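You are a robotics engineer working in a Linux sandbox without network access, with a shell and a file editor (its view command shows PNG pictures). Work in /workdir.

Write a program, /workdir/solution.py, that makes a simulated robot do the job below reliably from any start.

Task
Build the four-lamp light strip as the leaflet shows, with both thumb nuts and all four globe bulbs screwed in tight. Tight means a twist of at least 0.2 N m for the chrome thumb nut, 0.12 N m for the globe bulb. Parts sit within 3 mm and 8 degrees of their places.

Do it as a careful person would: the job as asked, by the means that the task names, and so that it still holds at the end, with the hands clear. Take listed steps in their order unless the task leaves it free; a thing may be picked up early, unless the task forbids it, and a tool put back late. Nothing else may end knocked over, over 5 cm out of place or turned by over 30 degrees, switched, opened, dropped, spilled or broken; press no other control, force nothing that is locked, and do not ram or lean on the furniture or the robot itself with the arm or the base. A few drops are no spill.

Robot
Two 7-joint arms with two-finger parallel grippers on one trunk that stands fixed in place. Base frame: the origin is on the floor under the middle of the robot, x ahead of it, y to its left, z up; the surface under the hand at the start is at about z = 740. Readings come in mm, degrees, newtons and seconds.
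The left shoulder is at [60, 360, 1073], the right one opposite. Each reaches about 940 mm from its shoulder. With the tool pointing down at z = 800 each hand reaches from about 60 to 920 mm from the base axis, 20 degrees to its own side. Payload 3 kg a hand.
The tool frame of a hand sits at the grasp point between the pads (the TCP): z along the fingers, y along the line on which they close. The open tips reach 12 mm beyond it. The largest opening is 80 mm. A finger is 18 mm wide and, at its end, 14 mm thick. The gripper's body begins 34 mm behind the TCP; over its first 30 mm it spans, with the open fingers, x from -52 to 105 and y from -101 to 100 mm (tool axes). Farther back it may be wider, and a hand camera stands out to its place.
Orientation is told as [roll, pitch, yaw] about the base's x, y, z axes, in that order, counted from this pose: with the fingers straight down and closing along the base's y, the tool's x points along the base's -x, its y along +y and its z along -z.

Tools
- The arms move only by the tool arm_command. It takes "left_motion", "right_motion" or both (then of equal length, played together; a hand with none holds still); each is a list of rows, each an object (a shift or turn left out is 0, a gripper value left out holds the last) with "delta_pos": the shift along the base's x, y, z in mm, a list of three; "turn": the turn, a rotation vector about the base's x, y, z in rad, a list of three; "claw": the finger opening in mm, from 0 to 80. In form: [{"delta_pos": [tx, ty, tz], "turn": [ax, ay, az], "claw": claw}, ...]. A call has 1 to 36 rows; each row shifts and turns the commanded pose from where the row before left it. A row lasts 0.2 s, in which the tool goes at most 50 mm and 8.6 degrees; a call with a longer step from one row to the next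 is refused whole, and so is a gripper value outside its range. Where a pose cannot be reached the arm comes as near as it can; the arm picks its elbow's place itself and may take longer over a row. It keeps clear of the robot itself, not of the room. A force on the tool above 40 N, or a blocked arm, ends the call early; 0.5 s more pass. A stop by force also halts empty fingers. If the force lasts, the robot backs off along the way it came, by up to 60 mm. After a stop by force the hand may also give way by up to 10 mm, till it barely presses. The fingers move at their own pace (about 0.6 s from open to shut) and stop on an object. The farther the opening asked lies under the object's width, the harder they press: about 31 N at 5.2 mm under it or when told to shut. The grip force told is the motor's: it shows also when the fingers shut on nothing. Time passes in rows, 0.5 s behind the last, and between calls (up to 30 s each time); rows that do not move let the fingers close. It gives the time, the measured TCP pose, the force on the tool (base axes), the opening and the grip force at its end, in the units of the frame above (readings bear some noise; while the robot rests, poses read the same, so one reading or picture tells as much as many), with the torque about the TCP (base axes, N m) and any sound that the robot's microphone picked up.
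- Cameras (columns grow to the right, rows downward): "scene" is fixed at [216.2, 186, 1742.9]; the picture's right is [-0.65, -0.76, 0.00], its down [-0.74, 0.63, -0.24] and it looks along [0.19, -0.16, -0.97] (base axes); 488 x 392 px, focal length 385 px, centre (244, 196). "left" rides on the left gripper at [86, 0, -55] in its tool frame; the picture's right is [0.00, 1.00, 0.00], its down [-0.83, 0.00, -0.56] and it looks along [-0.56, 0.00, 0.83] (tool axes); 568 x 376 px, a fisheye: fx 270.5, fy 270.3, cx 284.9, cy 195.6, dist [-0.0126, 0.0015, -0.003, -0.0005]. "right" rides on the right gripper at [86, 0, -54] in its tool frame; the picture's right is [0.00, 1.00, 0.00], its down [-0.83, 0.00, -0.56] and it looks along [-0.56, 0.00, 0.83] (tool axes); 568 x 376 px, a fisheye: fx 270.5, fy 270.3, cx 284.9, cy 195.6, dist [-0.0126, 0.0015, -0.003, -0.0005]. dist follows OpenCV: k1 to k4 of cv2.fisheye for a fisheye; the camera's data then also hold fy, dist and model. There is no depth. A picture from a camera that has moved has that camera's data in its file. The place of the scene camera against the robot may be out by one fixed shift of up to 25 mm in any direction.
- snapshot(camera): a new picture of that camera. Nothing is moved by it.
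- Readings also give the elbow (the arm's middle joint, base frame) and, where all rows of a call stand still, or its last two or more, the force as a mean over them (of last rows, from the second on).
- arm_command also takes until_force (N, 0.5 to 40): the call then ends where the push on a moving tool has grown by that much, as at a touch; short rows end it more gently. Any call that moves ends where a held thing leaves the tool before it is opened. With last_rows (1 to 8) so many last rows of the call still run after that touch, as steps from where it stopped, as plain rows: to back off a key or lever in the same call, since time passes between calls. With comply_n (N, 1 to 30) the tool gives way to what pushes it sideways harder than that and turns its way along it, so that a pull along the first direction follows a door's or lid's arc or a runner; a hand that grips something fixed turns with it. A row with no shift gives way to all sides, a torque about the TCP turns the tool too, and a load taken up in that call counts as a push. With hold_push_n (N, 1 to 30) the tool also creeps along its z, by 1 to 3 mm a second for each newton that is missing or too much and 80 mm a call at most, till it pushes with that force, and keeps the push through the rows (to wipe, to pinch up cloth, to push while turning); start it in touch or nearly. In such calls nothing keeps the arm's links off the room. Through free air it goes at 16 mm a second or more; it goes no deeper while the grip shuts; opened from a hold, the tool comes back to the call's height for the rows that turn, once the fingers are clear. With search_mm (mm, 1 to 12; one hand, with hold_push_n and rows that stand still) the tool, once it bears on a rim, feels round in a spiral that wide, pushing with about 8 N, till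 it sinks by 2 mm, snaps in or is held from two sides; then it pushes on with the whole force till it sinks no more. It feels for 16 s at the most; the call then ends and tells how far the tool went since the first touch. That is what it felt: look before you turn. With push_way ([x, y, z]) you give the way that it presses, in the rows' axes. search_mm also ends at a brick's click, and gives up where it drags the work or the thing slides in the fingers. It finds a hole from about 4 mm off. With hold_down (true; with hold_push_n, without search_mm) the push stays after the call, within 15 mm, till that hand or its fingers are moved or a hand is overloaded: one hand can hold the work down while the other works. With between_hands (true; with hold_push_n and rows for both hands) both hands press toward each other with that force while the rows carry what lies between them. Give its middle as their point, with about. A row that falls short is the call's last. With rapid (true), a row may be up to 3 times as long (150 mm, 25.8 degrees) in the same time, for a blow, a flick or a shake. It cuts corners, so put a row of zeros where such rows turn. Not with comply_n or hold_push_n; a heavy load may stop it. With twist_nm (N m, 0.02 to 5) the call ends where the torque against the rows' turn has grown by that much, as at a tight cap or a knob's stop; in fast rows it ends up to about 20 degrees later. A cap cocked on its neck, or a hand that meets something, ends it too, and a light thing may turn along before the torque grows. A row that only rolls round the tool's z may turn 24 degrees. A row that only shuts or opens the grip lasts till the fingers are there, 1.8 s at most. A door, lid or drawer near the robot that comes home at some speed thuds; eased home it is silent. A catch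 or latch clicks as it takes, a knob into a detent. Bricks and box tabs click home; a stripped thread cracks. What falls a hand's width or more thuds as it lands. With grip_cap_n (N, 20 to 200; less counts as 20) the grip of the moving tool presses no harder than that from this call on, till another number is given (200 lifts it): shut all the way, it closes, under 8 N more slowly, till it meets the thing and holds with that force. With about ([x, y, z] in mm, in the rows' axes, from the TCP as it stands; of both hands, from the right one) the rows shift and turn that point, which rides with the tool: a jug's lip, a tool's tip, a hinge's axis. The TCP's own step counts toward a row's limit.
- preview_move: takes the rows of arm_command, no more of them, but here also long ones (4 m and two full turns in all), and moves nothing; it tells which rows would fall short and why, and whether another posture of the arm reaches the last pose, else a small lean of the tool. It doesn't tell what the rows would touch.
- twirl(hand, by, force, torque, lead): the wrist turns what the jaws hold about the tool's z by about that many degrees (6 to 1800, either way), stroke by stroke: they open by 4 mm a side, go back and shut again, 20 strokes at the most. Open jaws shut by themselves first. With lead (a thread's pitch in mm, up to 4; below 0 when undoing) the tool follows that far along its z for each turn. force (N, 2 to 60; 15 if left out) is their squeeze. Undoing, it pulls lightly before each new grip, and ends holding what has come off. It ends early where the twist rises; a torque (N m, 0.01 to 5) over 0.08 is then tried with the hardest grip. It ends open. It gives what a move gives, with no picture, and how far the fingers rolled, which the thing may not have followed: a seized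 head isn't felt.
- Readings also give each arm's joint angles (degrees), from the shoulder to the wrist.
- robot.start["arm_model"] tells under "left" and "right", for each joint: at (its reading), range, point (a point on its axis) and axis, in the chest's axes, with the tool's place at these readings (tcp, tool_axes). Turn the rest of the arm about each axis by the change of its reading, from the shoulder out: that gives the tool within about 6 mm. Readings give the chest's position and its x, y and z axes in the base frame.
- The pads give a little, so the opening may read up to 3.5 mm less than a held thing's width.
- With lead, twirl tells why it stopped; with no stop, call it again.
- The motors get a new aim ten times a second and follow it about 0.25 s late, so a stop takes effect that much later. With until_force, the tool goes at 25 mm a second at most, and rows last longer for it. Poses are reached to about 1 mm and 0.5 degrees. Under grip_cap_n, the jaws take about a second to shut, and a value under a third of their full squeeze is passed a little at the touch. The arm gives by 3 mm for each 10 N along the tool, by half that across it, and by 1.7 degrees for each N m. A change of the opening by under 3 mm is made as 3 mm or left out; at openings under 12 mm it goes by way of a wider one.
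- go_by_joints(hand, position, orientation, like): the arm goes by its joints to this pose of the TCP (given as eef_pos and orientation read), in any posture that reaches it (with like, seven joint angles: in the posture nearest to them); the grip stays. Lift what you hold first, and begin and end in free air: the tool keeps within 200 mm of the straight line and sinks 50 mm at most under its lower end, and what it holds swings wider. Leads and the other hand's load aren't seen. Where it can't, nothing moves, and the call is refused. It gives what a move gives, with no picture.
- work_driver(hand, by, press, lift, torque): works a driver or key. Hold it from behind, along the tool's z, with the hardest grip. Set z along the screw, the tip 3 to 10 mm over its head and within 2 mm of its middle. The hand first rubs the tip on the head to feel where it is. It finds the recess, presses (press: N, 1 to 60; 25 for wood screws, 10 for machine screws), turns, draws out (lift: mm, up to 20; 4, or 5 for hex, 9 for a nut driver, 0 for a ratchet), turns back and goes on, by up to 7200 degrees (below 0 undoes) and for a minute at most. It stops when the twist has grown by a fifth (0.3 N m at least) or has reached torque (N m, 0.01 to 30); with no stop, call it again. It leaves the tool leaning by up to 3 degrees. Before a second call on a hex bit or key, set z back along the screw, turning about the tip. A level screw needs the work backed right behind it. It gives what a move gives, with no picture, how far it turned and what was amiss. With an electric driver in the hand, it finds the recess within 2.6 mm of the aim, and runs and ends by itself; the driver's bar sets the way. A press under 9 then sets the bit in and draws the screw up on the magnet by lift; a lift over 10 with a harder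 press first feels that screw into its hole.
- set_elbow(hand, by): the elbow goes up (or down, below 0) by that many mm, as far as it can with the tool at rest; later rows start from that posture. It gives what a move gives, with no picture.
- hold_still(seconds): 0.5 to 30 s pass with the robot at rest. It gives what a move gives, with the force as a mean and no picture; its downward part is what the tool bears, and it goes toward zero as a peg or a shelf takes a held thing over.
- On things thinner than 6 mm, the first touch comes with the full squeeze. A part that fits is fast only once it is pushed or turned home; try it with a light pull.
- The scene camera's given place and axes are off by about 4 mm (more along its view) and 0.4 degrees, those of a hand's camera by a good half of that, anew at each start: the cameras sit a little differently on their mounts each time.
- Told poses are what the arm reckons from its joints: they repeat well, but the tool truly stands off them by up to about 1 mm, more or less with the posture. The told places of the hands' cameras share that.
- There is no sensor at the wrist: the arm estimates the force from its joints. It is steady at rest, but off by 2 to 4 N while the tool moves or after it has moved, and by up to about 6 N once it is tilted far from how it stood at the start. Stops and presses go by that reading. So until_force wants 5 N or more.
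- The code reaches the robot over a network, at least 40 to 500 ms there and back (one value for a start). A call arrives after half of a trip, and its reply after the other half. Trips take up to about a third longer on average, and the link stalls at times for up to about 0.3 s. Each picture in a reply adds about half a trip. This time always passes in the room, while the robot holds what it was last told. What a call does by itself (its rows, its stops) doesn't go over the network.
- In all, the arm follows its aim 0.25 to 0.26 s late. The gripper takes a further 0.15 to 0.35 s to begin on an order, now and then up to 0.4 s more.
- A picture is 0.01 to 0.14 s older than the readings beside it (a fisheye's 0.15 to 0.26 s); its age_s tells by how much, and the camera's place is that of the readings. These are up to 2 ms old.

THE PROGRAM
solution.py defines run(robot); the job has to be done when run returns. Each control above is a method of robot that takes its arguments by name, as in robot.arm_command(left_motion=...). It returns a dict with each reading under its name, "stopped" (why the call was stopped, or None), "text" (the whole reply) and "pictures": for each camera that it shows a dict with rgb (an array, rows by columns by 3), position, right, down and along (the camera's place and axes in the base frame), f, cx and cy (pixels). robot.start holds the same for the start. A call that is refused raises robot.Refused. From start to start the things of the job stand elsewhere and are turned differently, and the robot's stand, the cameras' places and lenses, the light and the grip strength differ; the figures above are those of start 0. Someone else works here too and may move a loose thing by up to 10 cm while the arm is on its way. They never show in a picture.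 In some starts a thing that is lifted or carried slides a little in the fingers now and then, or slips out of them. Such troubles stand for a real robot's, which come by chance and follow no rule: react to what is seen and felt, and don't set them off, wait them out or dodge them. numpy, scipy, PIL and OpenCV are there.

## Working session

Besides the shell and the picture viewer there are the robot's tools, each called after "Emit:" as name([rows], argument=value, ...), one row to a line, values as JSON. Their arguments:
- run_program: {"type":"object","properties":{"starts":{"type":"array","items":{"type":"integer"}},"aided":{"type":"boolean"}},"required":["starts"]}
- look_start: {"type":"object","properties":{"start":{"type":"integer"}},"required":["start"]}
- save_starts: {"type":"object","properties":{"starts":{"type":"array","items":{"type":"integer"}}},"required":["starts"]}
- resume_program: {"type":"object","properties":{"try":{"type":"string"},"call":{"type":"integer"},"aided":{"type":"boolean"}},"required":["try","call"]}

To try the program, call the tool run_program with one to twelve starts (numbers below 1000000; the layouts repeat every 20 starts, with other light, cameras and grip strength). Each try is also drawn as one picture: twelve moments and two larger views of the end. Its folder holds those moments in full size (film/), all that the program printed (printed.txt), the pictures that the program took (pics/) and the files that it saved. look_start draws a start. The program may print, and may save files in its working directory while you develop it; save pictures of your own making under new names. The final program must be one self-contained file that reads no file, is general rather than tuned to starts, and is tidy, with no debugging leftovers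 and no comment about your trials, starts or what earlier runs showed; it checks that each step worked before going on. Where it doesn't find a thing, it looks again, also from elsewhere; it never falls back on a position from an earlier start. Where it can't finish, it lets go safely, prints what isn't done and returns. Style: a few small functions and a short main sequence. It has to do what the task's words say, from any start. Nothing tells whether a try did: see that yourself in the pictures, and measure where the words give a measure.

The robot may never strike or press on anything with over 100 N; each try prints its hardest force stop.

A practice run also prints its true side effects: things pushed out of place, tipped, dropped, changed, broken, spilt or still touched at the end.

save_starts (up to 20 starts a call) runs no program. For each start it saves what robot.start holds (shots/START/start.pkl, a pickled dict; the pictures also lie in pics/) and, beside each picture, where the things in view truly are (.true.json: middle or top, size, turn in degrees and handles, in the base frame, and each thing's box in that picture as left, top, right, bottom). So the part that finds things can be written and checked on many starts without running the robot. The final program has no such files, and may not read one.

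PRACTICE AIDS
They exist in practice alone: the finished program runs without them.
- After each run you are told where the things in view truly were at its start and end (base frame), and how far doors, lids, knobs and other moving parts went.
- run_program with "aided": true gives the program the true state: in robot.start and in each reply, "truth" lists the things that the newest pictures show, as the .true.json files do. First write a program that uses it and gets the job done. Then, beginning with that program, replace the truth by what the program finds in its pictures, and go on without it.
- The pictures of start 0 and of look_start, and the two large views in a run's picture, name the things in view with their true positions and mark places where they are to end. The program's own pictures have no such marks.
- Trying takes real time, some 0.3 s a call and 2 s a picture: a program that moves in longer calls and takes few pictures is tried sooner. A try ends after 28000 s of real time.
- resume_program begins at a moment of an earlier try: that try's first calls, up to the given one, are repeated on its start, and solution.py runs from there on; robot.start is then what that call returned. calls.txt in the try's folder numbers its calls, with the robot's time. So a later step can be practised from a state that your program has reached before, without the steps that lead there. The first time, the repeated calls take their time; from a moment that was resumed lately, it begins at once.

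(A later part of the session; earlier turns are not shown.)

```bash
cd /workdir; cat src/a.py src/b.py
```

```text
"""Builds the four-lamp light strip with the left arm and its hand camera.

Every part is a few simple solids whose outlines are matched to the edges in the pictures. That finds the
parts, calibrates the camera, and measures how a part sits in the fingers. Units: mm, degrees, base frame.
"""
from collections import namedtuple
from contextlib import suppress
from itertools import combinations, product

import cv2
import numpy as np
from scipy.linalg import block_diag
from scipy.spatial.transform import Rotation

UP = np.array([0.0, 0.0, 1.0])
LEVEL = np.eye(3)
DOWN = np.diag([-1.0, 1.0, -1.0])  # the tool's axes at no roll, pitch or yaw
TABLE_Z = 740.0
BOARD_THICKNESS = 12.0
POCKETS = (-52.5, 52.5, -157.5, 157.5)  # along the strip, from its middle
STUDS = (-105.0, 105.0)


class Failure(Exception):
    """A step that can't be finished."""


# ---------------------------------------------------------------- shapes

Solid = namedtuple("Solid", "centre half round")  # round: how many of its axes are round
ANGLES = np.linspace(0, 2 * np.pi, 49)
CIRCLE = np.c_[np.cos(ANGLES), np.sin(ANGLES), 0 * ANGLES]
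SQUARE = np.array([[1, 1, 0], [-1, 1, 0], [-1, -1, 0], [1, -1, 0], [1, 1, 0.0]])


def box(half_x, half_y, low, high, x=0.0, y=0.0):
    return Solid(np.array([x, y, (low + high) / 2]), np.array([half_x, half_y, (high - low) / 2]), 0)


def tube(radius, low, high, x=0.0):
    return box(radius, radius, low, high, x)._replace(round=2)


def ball(radius, low, high):
    return box(radius, radius, low, high)._replace(round=3)


def ring(radius, z, x=0.0):
    return CIRCLE * radius + [x, 0, z]


def turned(yaw, pitch=0.0, roll=0.0):
    return Rotation.from_euler("xyz", [roll, pitch, yaw], degrees=True).as_matrix()


def wrap(angle, period=360.0):
    return (angle + period / 2) % period - period / 2


def skin(solid, spacing=5.0):
    """Points all over the surface of a solid."""
    grid = np.array(list(product(*[np.linspace(-1, 1, 2 + int(2 * h / spacing)) for h in solid.half])))
    grid = grid[np.abs(grid).max(1) == 1]
    part = grid[:, :solid.round]
    part *= (np.abs(part).max(1, initial=0) / (np.linalg.norm(part, axis=1) + 1e-9))[:, None]
    return grid * solid.half + solid.centre


def gap(solid, points):
    """How far points are from a solid (below zero inside it)."""
    k, offset = solid.round, np.abs(points - solid.centre)
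    out = offset[:, k:] - solid.half[k:]
    if k:
        out = np.c_[out, (np.linalg.norm(offset[:, :k] / solid.half[:k], axis=1) - 1) * solid.half[:k].min()]
    return np.linalg.norm(np.maximum(out, 0), axis=1) + np.minimum(out.max(1), 0)


def hides(solid, points, eye, grown):
    """Which points a solid hides from the eye."""
    k, half = solid.round, solid.half + grown
    start, way = (points - solid.centre) / half, (eye - points) / half + 1e-12
    a, b = (-1 - start[:, k:]) / way[:, k:], (1 - start[:, k:]) / way[:, k:]
    enter, leave = np.minimum(a, b).max(1, initial=0), np.maximum(a, b).min(1, initial=1)
    if k:
        start, way = start[:, :k], way[:, :k]
        a, b = (way * way).sum(1), (start * way).sum(1)
        root = np.sqrt(np.maximum(b * b - a * ((start * start).sum(1) - 1), 0))
        enter, leave = np.maximum(enter, (-b - root) / a), np.minimum(leave, (root - b) / a)
    return enter < leave


def contours(solid, eye):
    """The lines that a solid can show to the eye."""
    eye = (eye - solid.centre) / solid.half
    if solid.round == 3:
        far = max(np.linalg.norm(eye), 1.01)
        facing = turned(*np.degrees([np.arctan2(eye[1], eye[0]), np.arccos(eye[2] / far)]))
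        lines = [ring(np.sqrt(1 - far ** -2), 1 / far) @ facing.T]
    else:
        rim, corners = SQUARE, SQUARE[:4]
        if solid.round:
            graze = np.arctan2(eye[1], eye[0]) + np.array([1, -1]) * np.arccos(1 / max(np.hypot(*eye[:2]), 1))
            rim, corners = CIRCLE, np.c_[np.cos(graze), np.sin(graze), 0 * graze]
        lines = [rim + UP, rim - UP] + [np.array([c - UP, c + UP]) for c in corners]
    return [line * solid.half + solid.centre for line in lines]


def glint(eye, up):
    """The outline of what a toppled chrome nut shows: where it mirrors the room, for the rest mirrors the ground."""
    if up[2] < -0.9:
        return [ring(12, 0), ring(3.4, 0)]
    x, y, _ = up + eye / np.linalg.norm(eye)
    arc, dome = CIRCLE[np.r_[42:48, :7]] @ turned(np.degrees(np.arctan2(y, x))).T, BULGE * np.sin(ANGLES[:25:2, None])
    return [np.vstack([12 * arc, (12 - dome) * arc[::-1] + (13.2 + dome) * UP, 12 * arc[0]])]


def beads(lines, spacing):
    """Evenly spaced points along lines, and the lines' directions there."""
    starts, ways = np.vstack([line[:-1] for line in lines]), np.vstack([np.diff(line, axis=0) for line in lines])
    lengths = np.linalg.norm(ways, axis=1)
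    ends = np.cumsum(lengths)
    along = np.arange(spacing / 2, ends[-1], spacing)
    i = np.searchsorted(ends, along)
    ways = ways[i] / lengths[i, None]
    return starts[i] + ways * (along - ends[i] + lengths[i])[:, None], ways


class Kind:
    """A shape standing on its foot, and how it is gripped.

    period: the turn after which it looks the same (0 if round); grip: height of the grasp point; width: size
    between the pads; lean: how far from upright it may be let go and still come to stand; steepest: the
    greatest tilt in which it is looked for (90 if both its ends are alike).
    """

    def __init__(self, name, solids, marks=(), tint="pale", period=0, grip=0, width=0, lean=0, steepest=180):
        self.name, self.solids, self.marks, self.tint = name, solids, list(marks), tint
        self.period, self.grip, self.width, self.lean, self.steepest = period, grip, width, lean, steepest
        self.skin = np.vstack([skin(solid) for solid in solids])
        self.height = self.skin[:, 2].max()
        self.radius = np.hypot(*self.skin[:, :2].T).max()
        self.core = 0.8 * self.skin[::len(self.skin) // 12] + 0.2 * self.skin.mean(0)


HOLDER = Kind("lampholder", [box(12.85, 12.85, 0, 9.3), tube(11.27, 9.3, 45.2)], [ring(7.57, 45.1)],
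              period=90, grip=39, width=23, lean=22)
SPACER = Kind("spacer", [tube(7.9, 0, 19.85)], [ring(3.4, 19.85), ring(3.4, 0)], "dark",
              grip=18, width=16, lean=29, steepest=90)
NUT = Kind("thumb nut", [tube(12, 0, 13.2), ball(10.3, 7, 18.5)], [ring(3.4, 0)], grip=15, width=25, lean=35)
SLEEVE = Kind("sleeve", [tube(17, 0, 23.3)], [ring(12.33, 23.3), ring(12.33, 0)], "brass",
              grip=20, width=34, lean=35, steepest=90)
BULB = Kind("bulb", [ball(25.1, 24.8, 75), tube(6.6, 5, 26)], grip=50, width=50, steepest=90)
NECK = np.array([(z, max(6.6, 0.7 * z - 5)) for z in range(4, 32, 2)])  # a bulb's height and radius below its globe
COVER = Kind("cover", [box(210, 29.1, 0, 20.9)],
             [ring(12.5, 20.9, x) for x in POCKETS] + [ring(3.7, 20.9, x) for x in STUDS],
             period=180, grip=16, width=58, steepest=0)
WALLS = [wall for x in POCKETS for side in (15.1, -15.1)
         for wall in (box(1.3, 16.4, 3.4, 11, x + side), box(16.4, 1.3, 3.4, 11, x, side))]
PAN = Kind("back pan", [box(205, 24.8, 0, 3.4), *WALLS] + [tube(2.85, 3.4, 39.8, x) for x in STUDS], period=180)
BARREL = Kind("lampholder's barrel", HOLDER.solids[1:])
GLOBE = Kind("bulb's globe", BULB.solids[:1])
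CAP = Kind("bulb's cap", [tube(6.6, -45, -30)])  # from the middle of the globe
SOCKET = Kind("lampholder's socket", [tube(11.27, 44.9, 45.2)], HOLDER.marks)
BOARD = Kind("board", [box(280, 155, -1, 0, y=30)])  # its top, from the pan that is fixed to it
RACK = Kind("bulb rack", [box(23, 68, 0, 19)])
PEG = Kind("peg", [tube(2.5, 0, 14)])
KIT = {PAN: 1, COVER: 1, BULB: 4, SLEEVE: 4, HOLDER: 4, SPACER: 2, NUT: 2}

# The leaflet's steps. foot: the part's final height over the board; entry: the height that it must clear;
# guide: what shows where its seat is; thread: how deep it is screwed in, the pitch, and the twist in N m.
Thread = namedtuple("Thread", "depth lead torque")
Step = namedtuple("Step", "kind places foot entry guide thread")
STEPS = [Step(HOLDER, POCKETS, 4, 11, PAN, None),
         Step(SPACER, STUDS, 4, 40, PAN, None),
         Step(COVER, (0.0,), 6, 50, PAN, None),
         Step(NUT, STUDS, 27, 40, PAN, Thread(6, 1.0, 0.22)),
         Step(SLEEVE, POCKETS, 27, 50, BARREL, None),
         Step(BULB, POCKETS, 31, 50, SOCKET, Thread(8, 2.8, 0.22))]


def hand_solids(opening):
    """The gripper in its tool frame: body and fingers, then the camera's stalk, the box behind and the wrist."""
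    y = opening / 2
    fingers = [solid for side in (1, -1) for solid in (
        box(9, 8, -9, 12, 0, side * (y + 7.5)), box(10, 11, -21, -9, 0, side * (y + 15)),
        box(11, 13, -34, -21, 0, side * (y + 21)))]
    return [box(23, 101, -150, -34), *fingers,
            box(53, 14, -100, -44, 53), box(26, 20, -100, -42, -26), tube(50, -260, -100)]


class Thing:
    """A shape at a place: pos is the middle of its foot, the columns of axes are its own axes."""

    def __init__(self, kind, pos, axes=LEVEL):
        self.kind, self.pos, self.axes = kind, np.array(pos, float), axes

    def world(self, points):
        return np.asarray(points) @ self.axes.T + self.pos

    def local(self, points):
        return (points - self.pos) @ self.axes

    def carrying(self, other):
        """Where another thing is, if its place is told in this one's frame."""
        return Thing(other.kind, self.world(other.pos), self.axes @ other.axes)

    def seeing(self, other):
        """Another thing's place in this one's frame."""
        return Thing(other.kind, self.local(other.pos), self.axes.T @ other.axes)

    def shift(self, twist):
        self.pos, self.axes = self.pos + twist[:3], Rotation.from_rotvec(twist[3:]).as_matrix() @ self.axes

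    @property
    def yaw(self):
        return np.degrees(np.arctan2(self.axes[1, 0], self.axes[0, 0]))

    @property
    def tilt(self):
        return np.degrees(np.arccos(np.clip(self.axes[2, 2], -1, 1)))

    @property
    def fallen(self):
        return bool(self.tilt > 10)

    @property
    def middle(self):
        return self.world(self.kind.height / 2 * UP)

    @property
    def grasp_point(self):
        return self.world(self.kind.grip * UP)


# ---------------------------------------------------------------- seeing

class View:
    """One picture of the hand camera. mount is the camera's true place against its told one."""

    def __init__(self, picture, tool, opening, mount):
        self.picture, self.tool, self.opening, self.mount = picture, tool, opening, mount
        axes = np.array([picture["right"], picture["down"], picture["along"]]).T
        self.told = Thing(None, picture["position"], Rotation.from_matrix(axes).as_matrix())
        self.rgb = cv2.GaussianBlur(picture["rgb"].astype(np.float32), (0, 0), 0.7)
        slope = cv2.Sobel(self.rgb, -1, 1, 0, scale=1 / 8) + 1j * cv2.Sobel(self.rgb, -1, 0, 1, scale=1 / 8)
        doubled = (slope * slope).sum(2)
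        self.edges = (doubled / (np.abs(doubled) + 15 ** 2)).astype(np.complex64)
        red, blue = self.rgb[..., 0] + 8, self.rgb[..., 2] + 8
        warm = (red - blue) / (red + blue)
        self.tints = {"pale": np.clip((0.21 - warm) / 0.1, 0, 1), "brass": np.clip((warm - 0.26) / 0.08, 0, 1),
                      "dark": np.clip((150 - self.rgb.max(2)) / 50, 0, 1)}

    @property
    def eye(self):
        return self.told.world(self.mount.pos)

    def project(self, points):
        lens = self.picture
        seen = (points - self.eye) @ (self.told.axes @ self.mount.axes)
        aside = np.hypot(seen[..., 0], seen[..., 1]) + 1e-9
        angle = np.arctan2(aside, seen[..., 2])
        scale = angle * np.polyval([*lens["dist"][::-1], 1], np.minimum(angle * angle, 2)) / aside
        return seen[..., :2] * scale[..., None] * [lens["f"], lens["fy"]] + [lens["cx"], lens["cy"]]

    def sample(self, image, points):
        pixels = np.rint(self.project(points)).astype(int)
        return image[pixels[..., 1].clip(0, image.shape[0] - 1), pixels[..., 0].clip(0, image.shape[1] - 1)]

    def outline(self, thing, others=(), spacing=2.0):
        """The visible points on a thing's edges: places, pixels, normals, and their share of all that face us."""
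        kind, eye, lens = thing.kind, thing.local(self.eye), self.picture
        lines = [line for solid in kind.solids for line in contours(solid, eye)] + kind.marks
        points, ways = beads(glint(eye, thing.axes[2]) if kind is NUT and thing.tilt > 25 else lines, spacing)
        facing = ~np.any([hides(solid, points, eye, -0.15) for solid in kind.solids], 0)
        points, ways = thing.world(points[facing]), ways[facing] @ thing.axes.T
        pixels = self.project(points)
        seen = (pixels > 5).all(1) & (pixels < np.array(self.rgb.shape[1::-1]) - 6).all(1)
        seen &= np.hypot(*(pixels - [lens["cx"], lens["cy"]]).T) < 1.02 * lens["f"]
        screens = [(other, other.kind.solids) for other in others if other is not thing]
        for screen, solids in screens + [(self.tool, hand_solids(self.opening)[:-3])]:
            local, eye = screen.local(points), screen.local(self.eye)
            for solid in solids:
                seen &= ~hides(solid, local, eye, 0.3)
        points, pixels = points[seen], pixels[seen]
        normals = (self.project(points + 0.1 * ways[seen]) - pixels) @ [1j, -1]
        return points, pixels, normals / (np.abs(normals) + 1e-12), seen.sum() / max(len(seen), 1)

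    def nearest_edges(self, pixels, normals, reach):
        """How far along each normal the picture has an edge, and how sure that is."""
        steps = np.arange(-3 * reach - 1, 3 * reach + 1.1, 0.5)
        probes = (pixels @ [1, 1j])[:, None] + normals[:, None] * steps
        colours = cv2.remap(self.rgb, np.float32(probes.real), np.float32(probes.imag), cv2.INTER_CUBIC,
                            borderMode=cv2.BORDER_REPLICATE)
        change = np.linalg.norm(colours[:, 2:] - colours[:, :-2], axis=2)
        before, here, after = change[:, :-2], change[:, 1:-1], change[:, 2:]
        peak = (here > before) & (here >= after)
        offsets = steps[2:-2] + peak * 0.25 * (before - after) / np.minimum(before - 2 * here + after, -1e-6)
        trust = peak * here ** 2 / (here ** 2 + 15 ** 2) * np.exp(-0.5 * (offsets / reach) ** 2)
        best = np.arange(len(pixels)), trust.argmax(1)
        return offsets[best], trust[best]

    def equations(self, thing, others, reach):
        """Normal equations for the small shift and turn of a thing that would lay its outline on the edges."""
        points, pixels, normals, _ = self.outline(thing, others)
        if not len(points):
            return np.zeros((6, 6)), np.zeros(6)
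        offsets, trust = self.nearest_edges(pixels, normals, reach)
        rates = (((self.project(points[:, None] + 0.01 * LEVEL) - pixels[:, None]) @ [100, 100j])
                 * normals.conj()[:, None]).real
        rates = np.c_[rates, np.cross(points - thing.pos, rates)]
        weighted = 0.1 * trust * rates.T  # neighbouring points share their errors
        return weighted @ rates, weighted @ offsets

    def scan(self, kind, axes, spots, edges, others=()):
        """How well the picture matches a kind of thing at each of many spots."""
        tint = self.sample(self.tints[kind.tint], spots[:, None] + kind.core @ axes.T).mean(1)
        hopeful = np.flatnonzero(tint > 0.3)
        tiles = np.rint((spots[hopeful] - spots.mean(0)) / (50 + kind.radius)) @ [1, 1e2, 1e4]
        scores = np.zeros(len(spots))
        for tile in np.unique(tiles):
            some = hopeful[tiles == tile]
            model = Thing(kind, spots[some].mean(0), axes)
            points, _, normals, share = self.outline(model, others, 2 + kind.radius / 12)
            if share > 0.1:
                found = self.sample(edges, points + (spots[some] - model.pos)[:, None])
                scores[some] = (found * normals.conj() ** 2).real.mean(1) * min(1, share / 0.5)
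        return scores * np.minimum(1, tint / 0.5)

    def softened(self, blur, known=()):
        """The edges, blurred by so many pixels, without those that known things explain."""
        explained = np.zeros(self.edges.shape, np.uint8)
        for thing in known:
            columns, rows = np.rint(self.outline(thing, known, 0.7)[1]).astype(int).T
            explained[rows, columns] = 1
        edges = self.edges * (1 - cv2.dilate(explained, np.ones((5, 5))))
        return cv2.GaussianBlur(edges.real, (0, 0), blur) + 1j * cv2.GaussianBlur(edges.imag, (0, 0), blur)


def evidence(views, thing, others):
    """How well a thing's outline lies on edges (0 to 1), and the share of it that is in sight."""
    matches, shares = [[0.0]], []
    for view in views:
        points, _, normals, share = view.outline(thing, others)
        matches.append((view.sample(view.edges, points) * normals.conj() ** 2).real)
        shares.append(share)
    return np.concatenate(matches).mean(), max(shares)


def likeness(view, thing, others):
    """Like the evidence, but the edges have to run both ways, and a thing that is mostly out of sight counts less."""
    points, _, normals, share = view.outline(thing, others)
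    match = (view.sample(view.edges, points) * normals.conj() ** 2).real
    weights = (normals[:, None] * np.exp(1j * ANGLES[:24:3])).real ** 4
    return np.sqrt(np.maximum(match @ weights / (weights.sum(0) + 1e-9), 0)).mean() ** 2 * min(1, 2 * share)


def refine(views, thing, others, play, frame=LEVEL, reaches=(2.5, 2, 1.5, 1, 1)):
    """Lays a thing's outline on the edges. play: how far it may shift (mm) and turn (degrees) in frame's axes."""
    frame = block_diag(frame, frame)
    stiffness = frame @ np.diag((np.r_[play[:3], np.radians(play[3:])] + 1e-6) ** -2.0) @ frame.T
    moved = np.zeros(6)
    for reach in reaches:
        terms = [view.equations(thing, others, reach) for view in views]
        step = np.linalg.solve(stiffness + sum(t[0] for t in terms), sum(t[1] for t in terms) - stiffness @ moved)
        thing.shift(step)
        moved += step


def lattice(middle, spans, spacing):
    ticks = [spacing * np.arange(-int(span / spacing), int(span / spacing) + 1) for span in spans]
    return np.stack(np.meshgrid(*ticks), -1).reshape(-1, 3) + middle


def snap(view, thing, others, spans, turns=(0,), frame=LEVEL):
    """Moves a thing to its best match within spans (mm in frame's axes) and turns (degrees about the upright)."""
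    spots, edges = thing.pos + lattice(0, spans, 1.0) @ frame.T, view.softened(1.2)
    others = [other for other in others if other is not thing]
    scores = np.array([view.scan(thing.kind, turned(turn) @ thing.axes, spots, edges, others) for turn in turns])
    if scores.max() > 0.1:
        turn, spot = np.unravel_index(scores.argmax(), scores.shape)
        thing.pos, thing.axes = spots[spot], turned(turns[turn]) @ thing.axes


def postures(kind, tilts=(), spacing=20):
    """The axes that a kind of thing may have: upright, and tilted every way."""
    yaws = np.arange(0, kind.period, min(15, 600 / kind.radius)) if kind.period else [0]
    return [turned(yaw) for yaw in yaws] + [turned(yaw, tilt) for tilt in tilts if tilt <= kind.steepest
                                            for yaw in range(0, 360, spacing)]


def search(views, kind, known, spots, all_axes, count, tipping=0, blur=1.5):
    """The best matches for a kind of thing with its middle near one of the spots, as (score, thing), best first."""
    edges = [view.softened(blur + kind.radius / 150, known) for view in views]
    guesses = []
    for axes in all_axes:
        places = spots - kind.height / 2 * axes[:, 2]
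        scores = np.mean([view.scan(kind, axes, places, e) for view, e in zip(views, edges)], 0)
        for _ in range(count + 2):
            best = scores.argmax()
            guesses.append((scores[best], Thing(kind, places[best], axes)))
            scores[np.hypot(*(places - places[best])[:, :2].T) < 14] = -1
    guesses = sorted(guesses, key=lambda guess: -guess[0])[:4 * count + 6]
    matches = []
    for _, thing in guesses:
        refine(views, thing, known, [5, 5, 5, tipping, tipping, 15], reaches=(3, 2, 2, 1.5, 1.5, 1, 1, 1))
        matches.append((np.mean([likeness(view, thing, known) for view in views]), thing))
    distinct = []
    for score, thing in sorted(matches, key=lambda match: -match[0]):
        if all(np.linalg.norm(thing.middle - other.middle) > 15 for _, other in distinct):
            distinct.append((score, thing))
    return distinct[:count]


def search_anyhow(views, kind, known, middle, spans):
    """The best match for a thing in any posture: first roughly where it is, then closely how it lies."""
    spots = lattice(middle, spans, 4 + kind.radius / 80)
    rough = search(views, kind, known, spots, postures(kind, [90], 30), 3, tipping=10, blur=2.5)
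    spots = np.vstack([lattice(thing.middle, [9, 9, 9], 3) for _, thing in rough])
    close = search(views, kind, known, spots, postures(kind, range(18, 181, 18)), 2, tipping=15)
    return max(rough + close, key=lambda match: match[0] + 0.03 * (not match[1].fallen))


def bulb_axes(views, globe, others):
    """The axes that put a bulb's neck where the pictures show one. Where they show none, it is upright."""
    centre, turns = globe.world(BULB.grip * UP), np.mgrid[0:360:2.5, 0:130:2].reshape(2, -1).T
    axes = Rotation.from_euler("ZY", turns, degrees=True).apply(UP)
    spine = centre + axes[:, None] * (NECK[:, :1] - BULB.grip)
    screens = [(thing, solid) for thing in [globe, *others] for solid in thing.kind.solids
               if gap(solid, thing.local(centre[None])) < 60]
    scores = np.zeros(len(turns))
    for view, side in product(views, (1, -1)):
        aside = np.cross(axes, centre - view.eye)
        points = spine + side * (aside / np.linalg.norm(aside, axis=1, keepdims=True))[:, None] * NECK[:, 1:]
        ways = np.angle(np.gradient(view.project(points) @ [1, 1j], axis=1))
        match = -(view.sample(view.softened(0.8), points) * np.exp(-2j * ways)).real
        hidden = np.any([hides(solid, thing.local(points.reshape(-1, 3)), thing.local(view.eye), 0.3)
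                         for thing, solid in screens], 0)
        scores += ((match - 0.25) * ~hidden.reshape(match.shape)).sum(1)
    return turned(*turns[scores.argmax()]) if scores.max() > max(scores[0], 0) + 2 else LEVEL


def follow_cap(view, bulb):
    """Turns a bulb about its globe till its cap lies where a picture shows it."""
    centre, globe = bulb.grasp_point, Thing(GLOBE, bulb.pos, bulb.axes)
    caps = [Thing(CAP, centre, turned(0, *tips) @ bulb.axes) for tips in product(range(-15, 16, 5), repeat=2)]
    for cap in caps:
        refine([view], cap, [globe], [0, 0, 0, 4, 4, 0], reaches=(3, 2, 1.5, 1))
    bulb.axes = max(caps, key=lambda cap: likeness(view, cap, [globe])).axes
    bulb.pos = centre - BULB.grip * bulb.axes[:, 2]


def calibrate(views, things, mount, reaches):
    """Adjusts the camera's mount, the board's height and the places of the things on it to all the views."""
    size = 7 + 3 * len(things)
    for reach in reaches:
        normal, pull = 0.001 * np.eye(size), np.zeros(size)
        for view, (i, thing) in product(views, enumerate(things)):
            twist = np.zeros((6, size))  # how each unknown moves the thing as the camera sees it
            twist[:, :6] = -block_diag(view.told.axes, view.told.axes)
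            twist[:3, 3:6] = np.cross(thing.pos - view.eye, view.told.axes.T).T
            twist[2, 6] = twist[0, 7 + 3 * i] = twist[1, 8 + 3 * i] = 1
            twist[5, 9 + 3 * i] = thing.kind.period > 0
            weights, pulls = view.equations(thing, things, reach)
            normal += twist.T @ weights @ twist
            pull += twist.T @ pulls
        step = np.linalg.solve(normal, pull)
        mount.shift(step[:6])
        for thing, (x, y, turn) in zip(things, step[7:].reshape(-1, 3)):
            thing.shift(np.array([x, y, step[6], 0, 0, turn]))


def follow(view, things, others):
    """Shifts and turns things as one, by a little, to where a picture shows them."""
    stiffness, moved = np.diag([1, 1, np.radians(0.3) ** -2]) / 4, np.zeros(3)
    twists = np.zeros((len(things), 6, 3))
    twists[:, 0, 0] = twists[:, 1, 1] = twists[:, 5, 2] = 1
    twists[:, :3, 2] = np.cross(UP, [thing.pos - things[0].pos for thing in things])
    for reach in (4, 3, 2, 1.5, 1, 1):
        normal, pull = stiffness.copy(), -stiffness @ moved
        for thing, twist in zip(things, twists):
            weights, pulls = view.equations(thing, others, reach)
            normal += twist.T @ weights @ twist
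            pull += twist.T @ pulls
        step = np.linalg.solve(normal, pull)
        moved += step
        for thing, twist in zip(things, twists):
            thing.shift(twist @ step)
```

```bash
cd /workdir; cat src/c.py; cat src/z.py
```

```text
# ---------------------------------------------------------------- the arm

ELBOW_IN = [0, 15, 38, 124, -12, 44, 30]  # joint angles from which the hand also gets close to the shoulder


class Slipped(Exception):
    """The held part, which is the argument, has left the fingers."""


class Hand:
    """One hand. pos and angles (yaw, pitch, roll) are its commanded pose; the yaw is counted without wrapping."""

    def __init__(self, robot, side):
        self.robot, self.side, self.state = robot, side, robot.start
        self.pos, self.angles = self.read("eef_pos"), self.read("orientation")[::-1]

    def read(self, name):
        return np.array(self.state[f"{self.side}_{name}"], float)

    @property
    def tool(self):
        return Thing(None, self.read("eef_pos"), turned(*self.read("orientation")[::-1]) @ DOWN)

    def send(self, rows, **guard):
        self.state = self.robot.arm_command(**{f"{self.side}_motion": rows}, **guard)
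        return not self.state["stopped"] and "out of reach" not in self.state["text"]

    def rows(self, pos, angles, pace, turn=7):
        count = int(max(1, np.ceil(np.linalg.norm(pos - self.pos) / pace),
                        np.ceil(np.linalg.norm(angles - self.angles) / turn)))
        axes = [turned(*a) for a in np.linspace(self.angles, angles, count + 1)]
        return [{"delta_pos": ((pos - self.pos) / count).tolist(),
                 "turn": Rotation.from_matrix(after @ before.T).as_rotvec().tolist()}
                for before, after in zip(axes, axes[1:])]

    def move(self, pos, angles=None, pace=30, claw=None, rest=0, **guard):
        """Goes straight to a pose at pace mm a row. Tells whether it got there without being stopped."""
        pos, angles = np.array(pos, float), self.angles if angles is None else np.array(angles, float)
        rows = self.rows(pos, angles, pace) + [{}] * rest
        if claw is not None:
            rows[0]["claw"] = float(claw)
        wrist = self.read("joint angles")[6]
        if all(self.send(rows[i:i + 36], **guard) for i in range(0, len(rows), 36)):
            self.pos, self.angles = pos, angles
            if np.linalg.norm(self.read("eef_pos") - pos) > 6:  # the arm fell short, unreported
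                self.trust_readings(1)
            return True
        if guard:
            self.pos[2] = self.read("eef_pos")[2]  # guarded moves go straight down
        else:
            self.angles = self.angles + [self.read("joint angles")[6] - wrist, 0, 0]
            self.trust_readings(1)
        return False

    def trust_readings(self, share):
        """Draws the commanded pose that we reckon with toward the measured one."""
        self.pos = self.pos + share * (self.read("eef_pos") - self.pos)
        self.angles = self.angles + share * wrap(self.read("orientation")[::-1] - self.angles)

    def grip(self, opening):
        self.send([{"claw": float(opening)}])

    def turn_exactly(self, yaw):
        """Sets the yaw finely. The wrist leaves out small steps, so it goes there by a detour."""
        for _ in range(4):
            miss = wrap(yaw - self.read("orientation")[2])
            if abs(miss) < 0.12:
                break
            angles = self.angles + [miss, 0, 0]
            self.move(self.pos, angles + [2, 0, 0])
            self.move(self.pos, angles, rest=1)

    def wobble_down(self, depth):
        """Sinks slowly while swaying to all sides, so that rims that meet slip past each other."""
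        beats = np.arange(2 * int(depth) + 1)
        sway = 1.2 * np.sin(beats * np.pi / 2) * np.exp(1j * beats * np.pi / 5)
        steps = np.diff(np.c_[sway.real, sway.imag, -beats / 2], axis=0)
        if self.send([{"delta_pos": step.tolist()} for step in steps], until_force=14):
            self.pos = self.pos + steps.sum(0)
        else:
            self.pos = self.read("eef_pos")

    def twirl(self, thread):
        """Screws on for a while. Tells how far the fingers rolled, and whether the twist was reached."""
        wrist = self.read("joint angles")[6]
        self.state = self.robot.twirl(hand=self.side, by=1800, force=15, torque=thread.torque, lead=thread.lead)
        self.angles = self.angles + [self.read("joint angles")[6] - wrist, 0, 0]
        self.trust_readings(1)
        return self.state["fingers rolled"], "torque asked for" in self.state["text"]

    def reaches(self, pos, angles):
        """Whether the arm gets from here to a pose, with some turn of the wrist to spare."""
        rows = self.rows(pos, angles + [8 * np.sign(angles[0] + 100), 0, 0], 100, 30)
        return "every row is in reach" in self.robot.preview_move(**{f"{self.side}_motion": rows})["text"]


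class Bench:
    """The working hand and all that is known of the things. grasp is the held part's place in the tool's frame."""

    def __init__(self, robot):
        self.robot, self.hand = robot, Hand(robot, "left")
        self.mount = Thing(None, np.zeros(3))
        self.things, self.fixtures, self.loose, self.overviews = [], [], [], []
        self.pan = self.board = self.held = self.grasp = self.width = self.origin = None
        self.spare_spot = np.full(3, np.inf)
        self.board_z = TABLE_Z + BOARD_THICKNESS

    def others(self, *things):
        return [other for other in self.things if other not in things]

    def hold(self, part):
        """Notes a part as gripped, and where it came from. The jaws have centred it, and squared all but a globe."""
        tool, height = self.hand.tool, BULB.grip if part.kind is BULB else part.kind.height / 2
        axes = tool.seeing(part).axes
        if part.kind is not BULB:
            square = axes[:, 2] * ([1, 0, 1] if abs(axes[1, 2]) < 0.7 else [0, 1, 0])
            axes = Rotation.align_vectors([square], [axes[:, 2]])[0].as_matrix() @ axes
        self.grasp = Thing(part.kind, tool.local(part.world(height * UP)) * [1, 0, 1] - height * axes[:, 2], axes)
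        self.held, self.origin, self.width = part, tool.carrying(self.grasp), self.hand.read("opening")

    def move(self, *pose, **how):
        """Moves the hand, and the held part with it."""
        arrived = self.hand.move(*pose, **how)
        if self.held:
            carried = self.hand.tool.carrying(self.grasp)
            self.held.pos, self.held.axes = carried.pos, carried.axes
            if self.hand.read("opening") < self.width - 6 or "left the tool" in self.hand.state["text"]:
                part, self.held = self.held, None
                part.pos[2] = self.board_z
                raise Slipped(part)
        if not arrived and "until_force" not in how:
            raise Failure("the arm was stopped on its way")
        return arrived

    def lower(self, z):
        """Goes down to a height, but no farther than to a touch."""
        return self.move([*self.hand.pos[:2], z], pace=3, until_force=7)

    def look(self):
        """A picture; the hand has to be at rest."""
        picture = self.robot.snapshot(camera="left")["pictures"]["left"]
        return View(picture, self.hand.tool, float(self.hand.read("opening")), self.mount)

    def look_closely(self):
        """A picture, with everything that rests on the board brought in line with it."""
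        view = self.look()
        follow(view, self.others(self.held), self.things)
        return view

    def clearance(self, pos, angles, opening, *parts, with_held=False):
        """The room between the hand at a pose and everything but some parts."""
        tool, things = Thing(None, pos, turned(*angles) @ DOWN), self.others(*parts) + self.fixtures
        things += [self.board] if pos[2] < self.board_z + 12 else []
        points = np.vstack([np.empty((0, 3))] + [thing.world(thing.kind.skin) for thing in things])
        points = points[np.linalg.norm(points - pos, axis=1) < 280]
        gaps = [gap(solid, tool.local(points)) for solid in hand_solids(opening)]
        if with_held and self.held:
            local = tool.carrying(self.grasp).local(points)
            gaps += [gap(solid, local) - 4 for solid in self.held.kind.solids]
        return np.concatenate(gaps).min(initial=100)

    def travel(self, pos, angles, claw=None):
        """Goes up, across and down to a pose, no higher than the things on the way call for, and comes to rest."""
        hand, pos = self.hand, np.array(pos, float)
        opening = max(claw or 0, hand.read("opening"))
        count = 2 + int(np.linalg.norm(pos - hand.pos) / 15 + np.linalg.norm(angles - hand.angles) / 10)
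        path = list(zip(np.linspace(hand.pos, pos, count), np.linspace(hand.angles, angles, count)))
        z = max(hand.pos[2], pos[2])
        while any(self.clearance([*p[:2], z], a, opening, self.held, with_held=True) < 11 for p, a in path):
            z += 4
        if z > hand.pos[2] + 1:
            self.move([*hand.pos[:2], z], pace=10 if self.held else 30)
        pace = 20 if self.held else 40
        if z > pos[2] + 1:
            self.move([*pos[:2], z], angles, pace, claw)
            self.move(pos, pace=pace / 2, rest=3)
        else:
            self.move(pos, angles, pace, claw, rest=3)
        hand.trust_readings(1 if np.linalg.norm(hand.read("eef_pos") - hand.pos) > 1.2 else 0.4)

    def unwind(self):
        """Swings the elbow back if it has wound outward, or round toward the ends of the shoulder's joints."""
        hand, (first, _, third, *_) = self.hand, self.hand.read("joint angles")
        if abs(first) > 75 or not 5 < third < 75:
            self.travel(self.pan.pos + [60, 0, 200], np.zeros(3))
            with suppress(self.robot.Refused):
                hand.state = self.robot.go_by_joints(hand=hand.side, position=hand.pos.tolist(),
                                                     orientation=[0, 0, 0], like=ELBOW_IN)
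                hand.trust_readings(1)

    def look_from(self, pos, yaw, pitch):
        """A picture from a pose, or from as near to it as the arm reaches."""
        pos, angles = np.array(pos, float), np.array([yaw, pitch, 0.0])
        for _ in range(5):
            if self.hand.reaches(pos, angles):
                break
            pos[:2] += ([450, 100] - pos[:2]) / 6
        self.travel(pos, angles, 80)
        return self.look()




# ---- development wrapper
import pickle, time, functools
np.set_printoptions(precision=2, suppress=True, linewidth=200)
_LOG = open('log.txt', 'w'); _B = [None]; _N = [0]; _TR = [None]
def log(*a, loud=False):
    t = _B[0].hand.state['time_s'] if _B[0] else 0
    print('%6.1f' % t, *a, file=_LOG, flush=True)
    if loud: print('%.0f' % t, *a)
def _ts(t): return '%s %s yaw %.2f tilt %.1f' % (t.kind.name if t.kind else '', t.pos, t.yaw, t.tilt) + (' mid %s' % t.middle if t.tilt > 10 else '')
_WORD = {'lampholder': 'lampholder', 'spacer': 'spacer', 'thumb nut': 'nut', 'sleeve': 'sleeve', 'bulb': 'bulb', 'cover': 'cover', 'back pan': 'pan'}
def _true(t):
    T = [o for o in (_TR[0] or []) if _WORD[t.kind.name] in o['name']]
    if not T: return ''
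    o = min(T, key=lambda o: np.linalg.norm(np.array(o['centre']) - t.world([0, 0, t.kind.height / 2])))
    return 'TRUE %s foot %s yaw %s tilt %s' % (o['centre'], o['foot_top_z'][0], o['yaw'], o['tilt'])
def _look(self):
    rep = self.robot.snapshot(camera='left'); p = rep['pictures']['left']; _TR[0] = rep.get('truth')
    v = View(p, self.hand.tool, float(self.hand.read('opening')), self.mount)
    d = dict(p); d['state'] = {k: x for k, x in self.hand.state.items() if k != 'pictures'}; d['truth'] = _TR[0]
    d['things'] = [(t.kind.name, t.pos.copy(), t.axes.copy()) for t in self.things]; d['mount'] = (self.mount.pos, self.mount.axes)
    d['held'] = self.things.index(self.held) if self.held else None
    pickle.dump(d, open('v%03d.pkl' % _N[0], 'wb')); log('look', _N[0], v.tool.pos, self.hand.read('orientation'), 'cmd', self.hand.pos, self.hand.angles); _N[0] += 1
    return v
Bench.look = _look
def _hook(owner, name, after):
    f = getattr(owner, name) if owner else globals()[name]
    @functools.wraps(f)
    def g(*a, **k):
        t0 = time.time(); r = f(*a, **k); after(r, time.time() - t0, *a, **k); return r
    setattr(owner, name, g) if owner else globals().__setitem__(name, g)
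_hook(Bench, '__init__', lambda r, dt, b, robot: _B.__setitem__(0, b))
def _extra(st): return ' | '.join(l[:230] for l in st['text'].split('\n') if not l.startswith(('stops so far', 'time_s', 'left_', 'right_', 'chest', 'left joints', 'right joints', 'truth')))
def _send(r, dt, h, rows, **g):
    x = _extra(h.state)
    if x and not g: log('  reply', h.read('eef_pos'), h.read('opening'), x, loud=not r)
_hook(Hand, 'send', _send)
_hook(Bench, 'lower', lambda r, dt, b, z, **k: log('  lower', '%.1f' % z, r, b.hand.read('eef_pos'), 'F', b.hand.read('force'), _extra(b.hand.state)[:110]))
_hook(Hand, 'twirl', lambda r, dt, h, t: log('  twirl', r, h.read('eef_pos'), h.read('orientation'), h.angles, _extra(h.state)))
_hook(None, 'survey', lambda r, dt, b: log('survey %.0fs' % dt, 'mount', b.mount.pos, 'board %.2f' % b.board_z, _ts(b.pan)))
_hook(None, 'search', lambda r, dt, v, kind, *a, **k: log('  search %.0fs' % dt, [('%.2f' % s, _ts(t)) for s, t in r]))
_hook(None, 'find_again', lambda r, dt, b, p: log('FOUND AGAIN', _ts(p), _true(p), loud=True))
_hook(None, 'measure', lambda r, dt, b, v, p: log('  measure', r, _ts(p), np.array(evidence([v], p, b.others(p) if p in b.things else [])), _true(p)))
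_hook(Bench, 'hold', lambda r, dt, b, p: log('  hold', b.width, b.grasp.pos))
_hook(None, 'measure_grasp', lambda r, dt, b, v, *k: log('  grasp', b.grasp.pos, 'axis', b.grasp.axes[:, 2] * 57.3, _ts(v.tool.carrying(b.grasp)), np.array(evidence([v], v.tool.carrying(b.grasp), b.others(b.held))), _true(b.held)))
_hook(None, 'seat_of', lambda r, dt, b, s, a, view=None: view and log('  seat', _ts(r)))
_hook(None, 'insert', lambda r, dt, b, s, a: log('  inserted', r))
_hook(None, 'place', lambda r, dt, b, s, a: log('DONE', s.kind.name, a, 'real %.0fs' % dt))
_hook(None, 'screw_in', lambda r, dt, b, p, t: log('TIGHT', 'real %.0fs' % dt))
_hook(None, 'nip_up', lambda r, dt, h: log('  nip', r))
_hook(None, 'follow', lambda r, dt, v, T, O: log('  follow', _ts(T[0])))
_hook(Hand, 'turn_exactly', lambda r, dt, h, y: log('  exact %.2f' % y, h.read('orientation'), h.read('eef_pos')))
_hook(Hand, 'wobble_down', lambda r, dt, h, y: log('  wobble', h.read('eef_pos'), h.read('force'), h.read('ft_torque'), _extra(h.state)[:60]))
_hook(None, 'sight_holder', lambda r, dt, b, a: log('  sight', _ts(nearest(b.things, HOLDER, b.pan.world([a, 0, 0]))), _true(nearest(b.things, HOLDER, b.pan.world([a, 0, 0])))))
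_hook(Bench, 'travel', lambda r, dt, b, p, a, *k, **kw: abs(a[1]) > 30 and log('  tilted', p, a, b.hand.read('joint angles'), 'elbow', b.hand.read('elbow')))
_hook(None, 'set_aside', lambda r, dt, b: log('SET ASIDE', loud=True))
_hook(None, 'first_to_take', lambda r, dt, b, p: r is not p and log('IN THE WAY', _ts(r), loud=True))

_hook(Bench, 'unwind', lambda r, dt, b: log('  joints', b.hand.read('joint angles'), 'UNWOUND' if abs(b.hand.pos[2] - b.board_z - 200) < 3 else ''))
_hook(None, 'inspect_bulb', lambda r, dt, b, p: log('  inspected', _ts(p), p.axes[:, 2], _true(p)))
```

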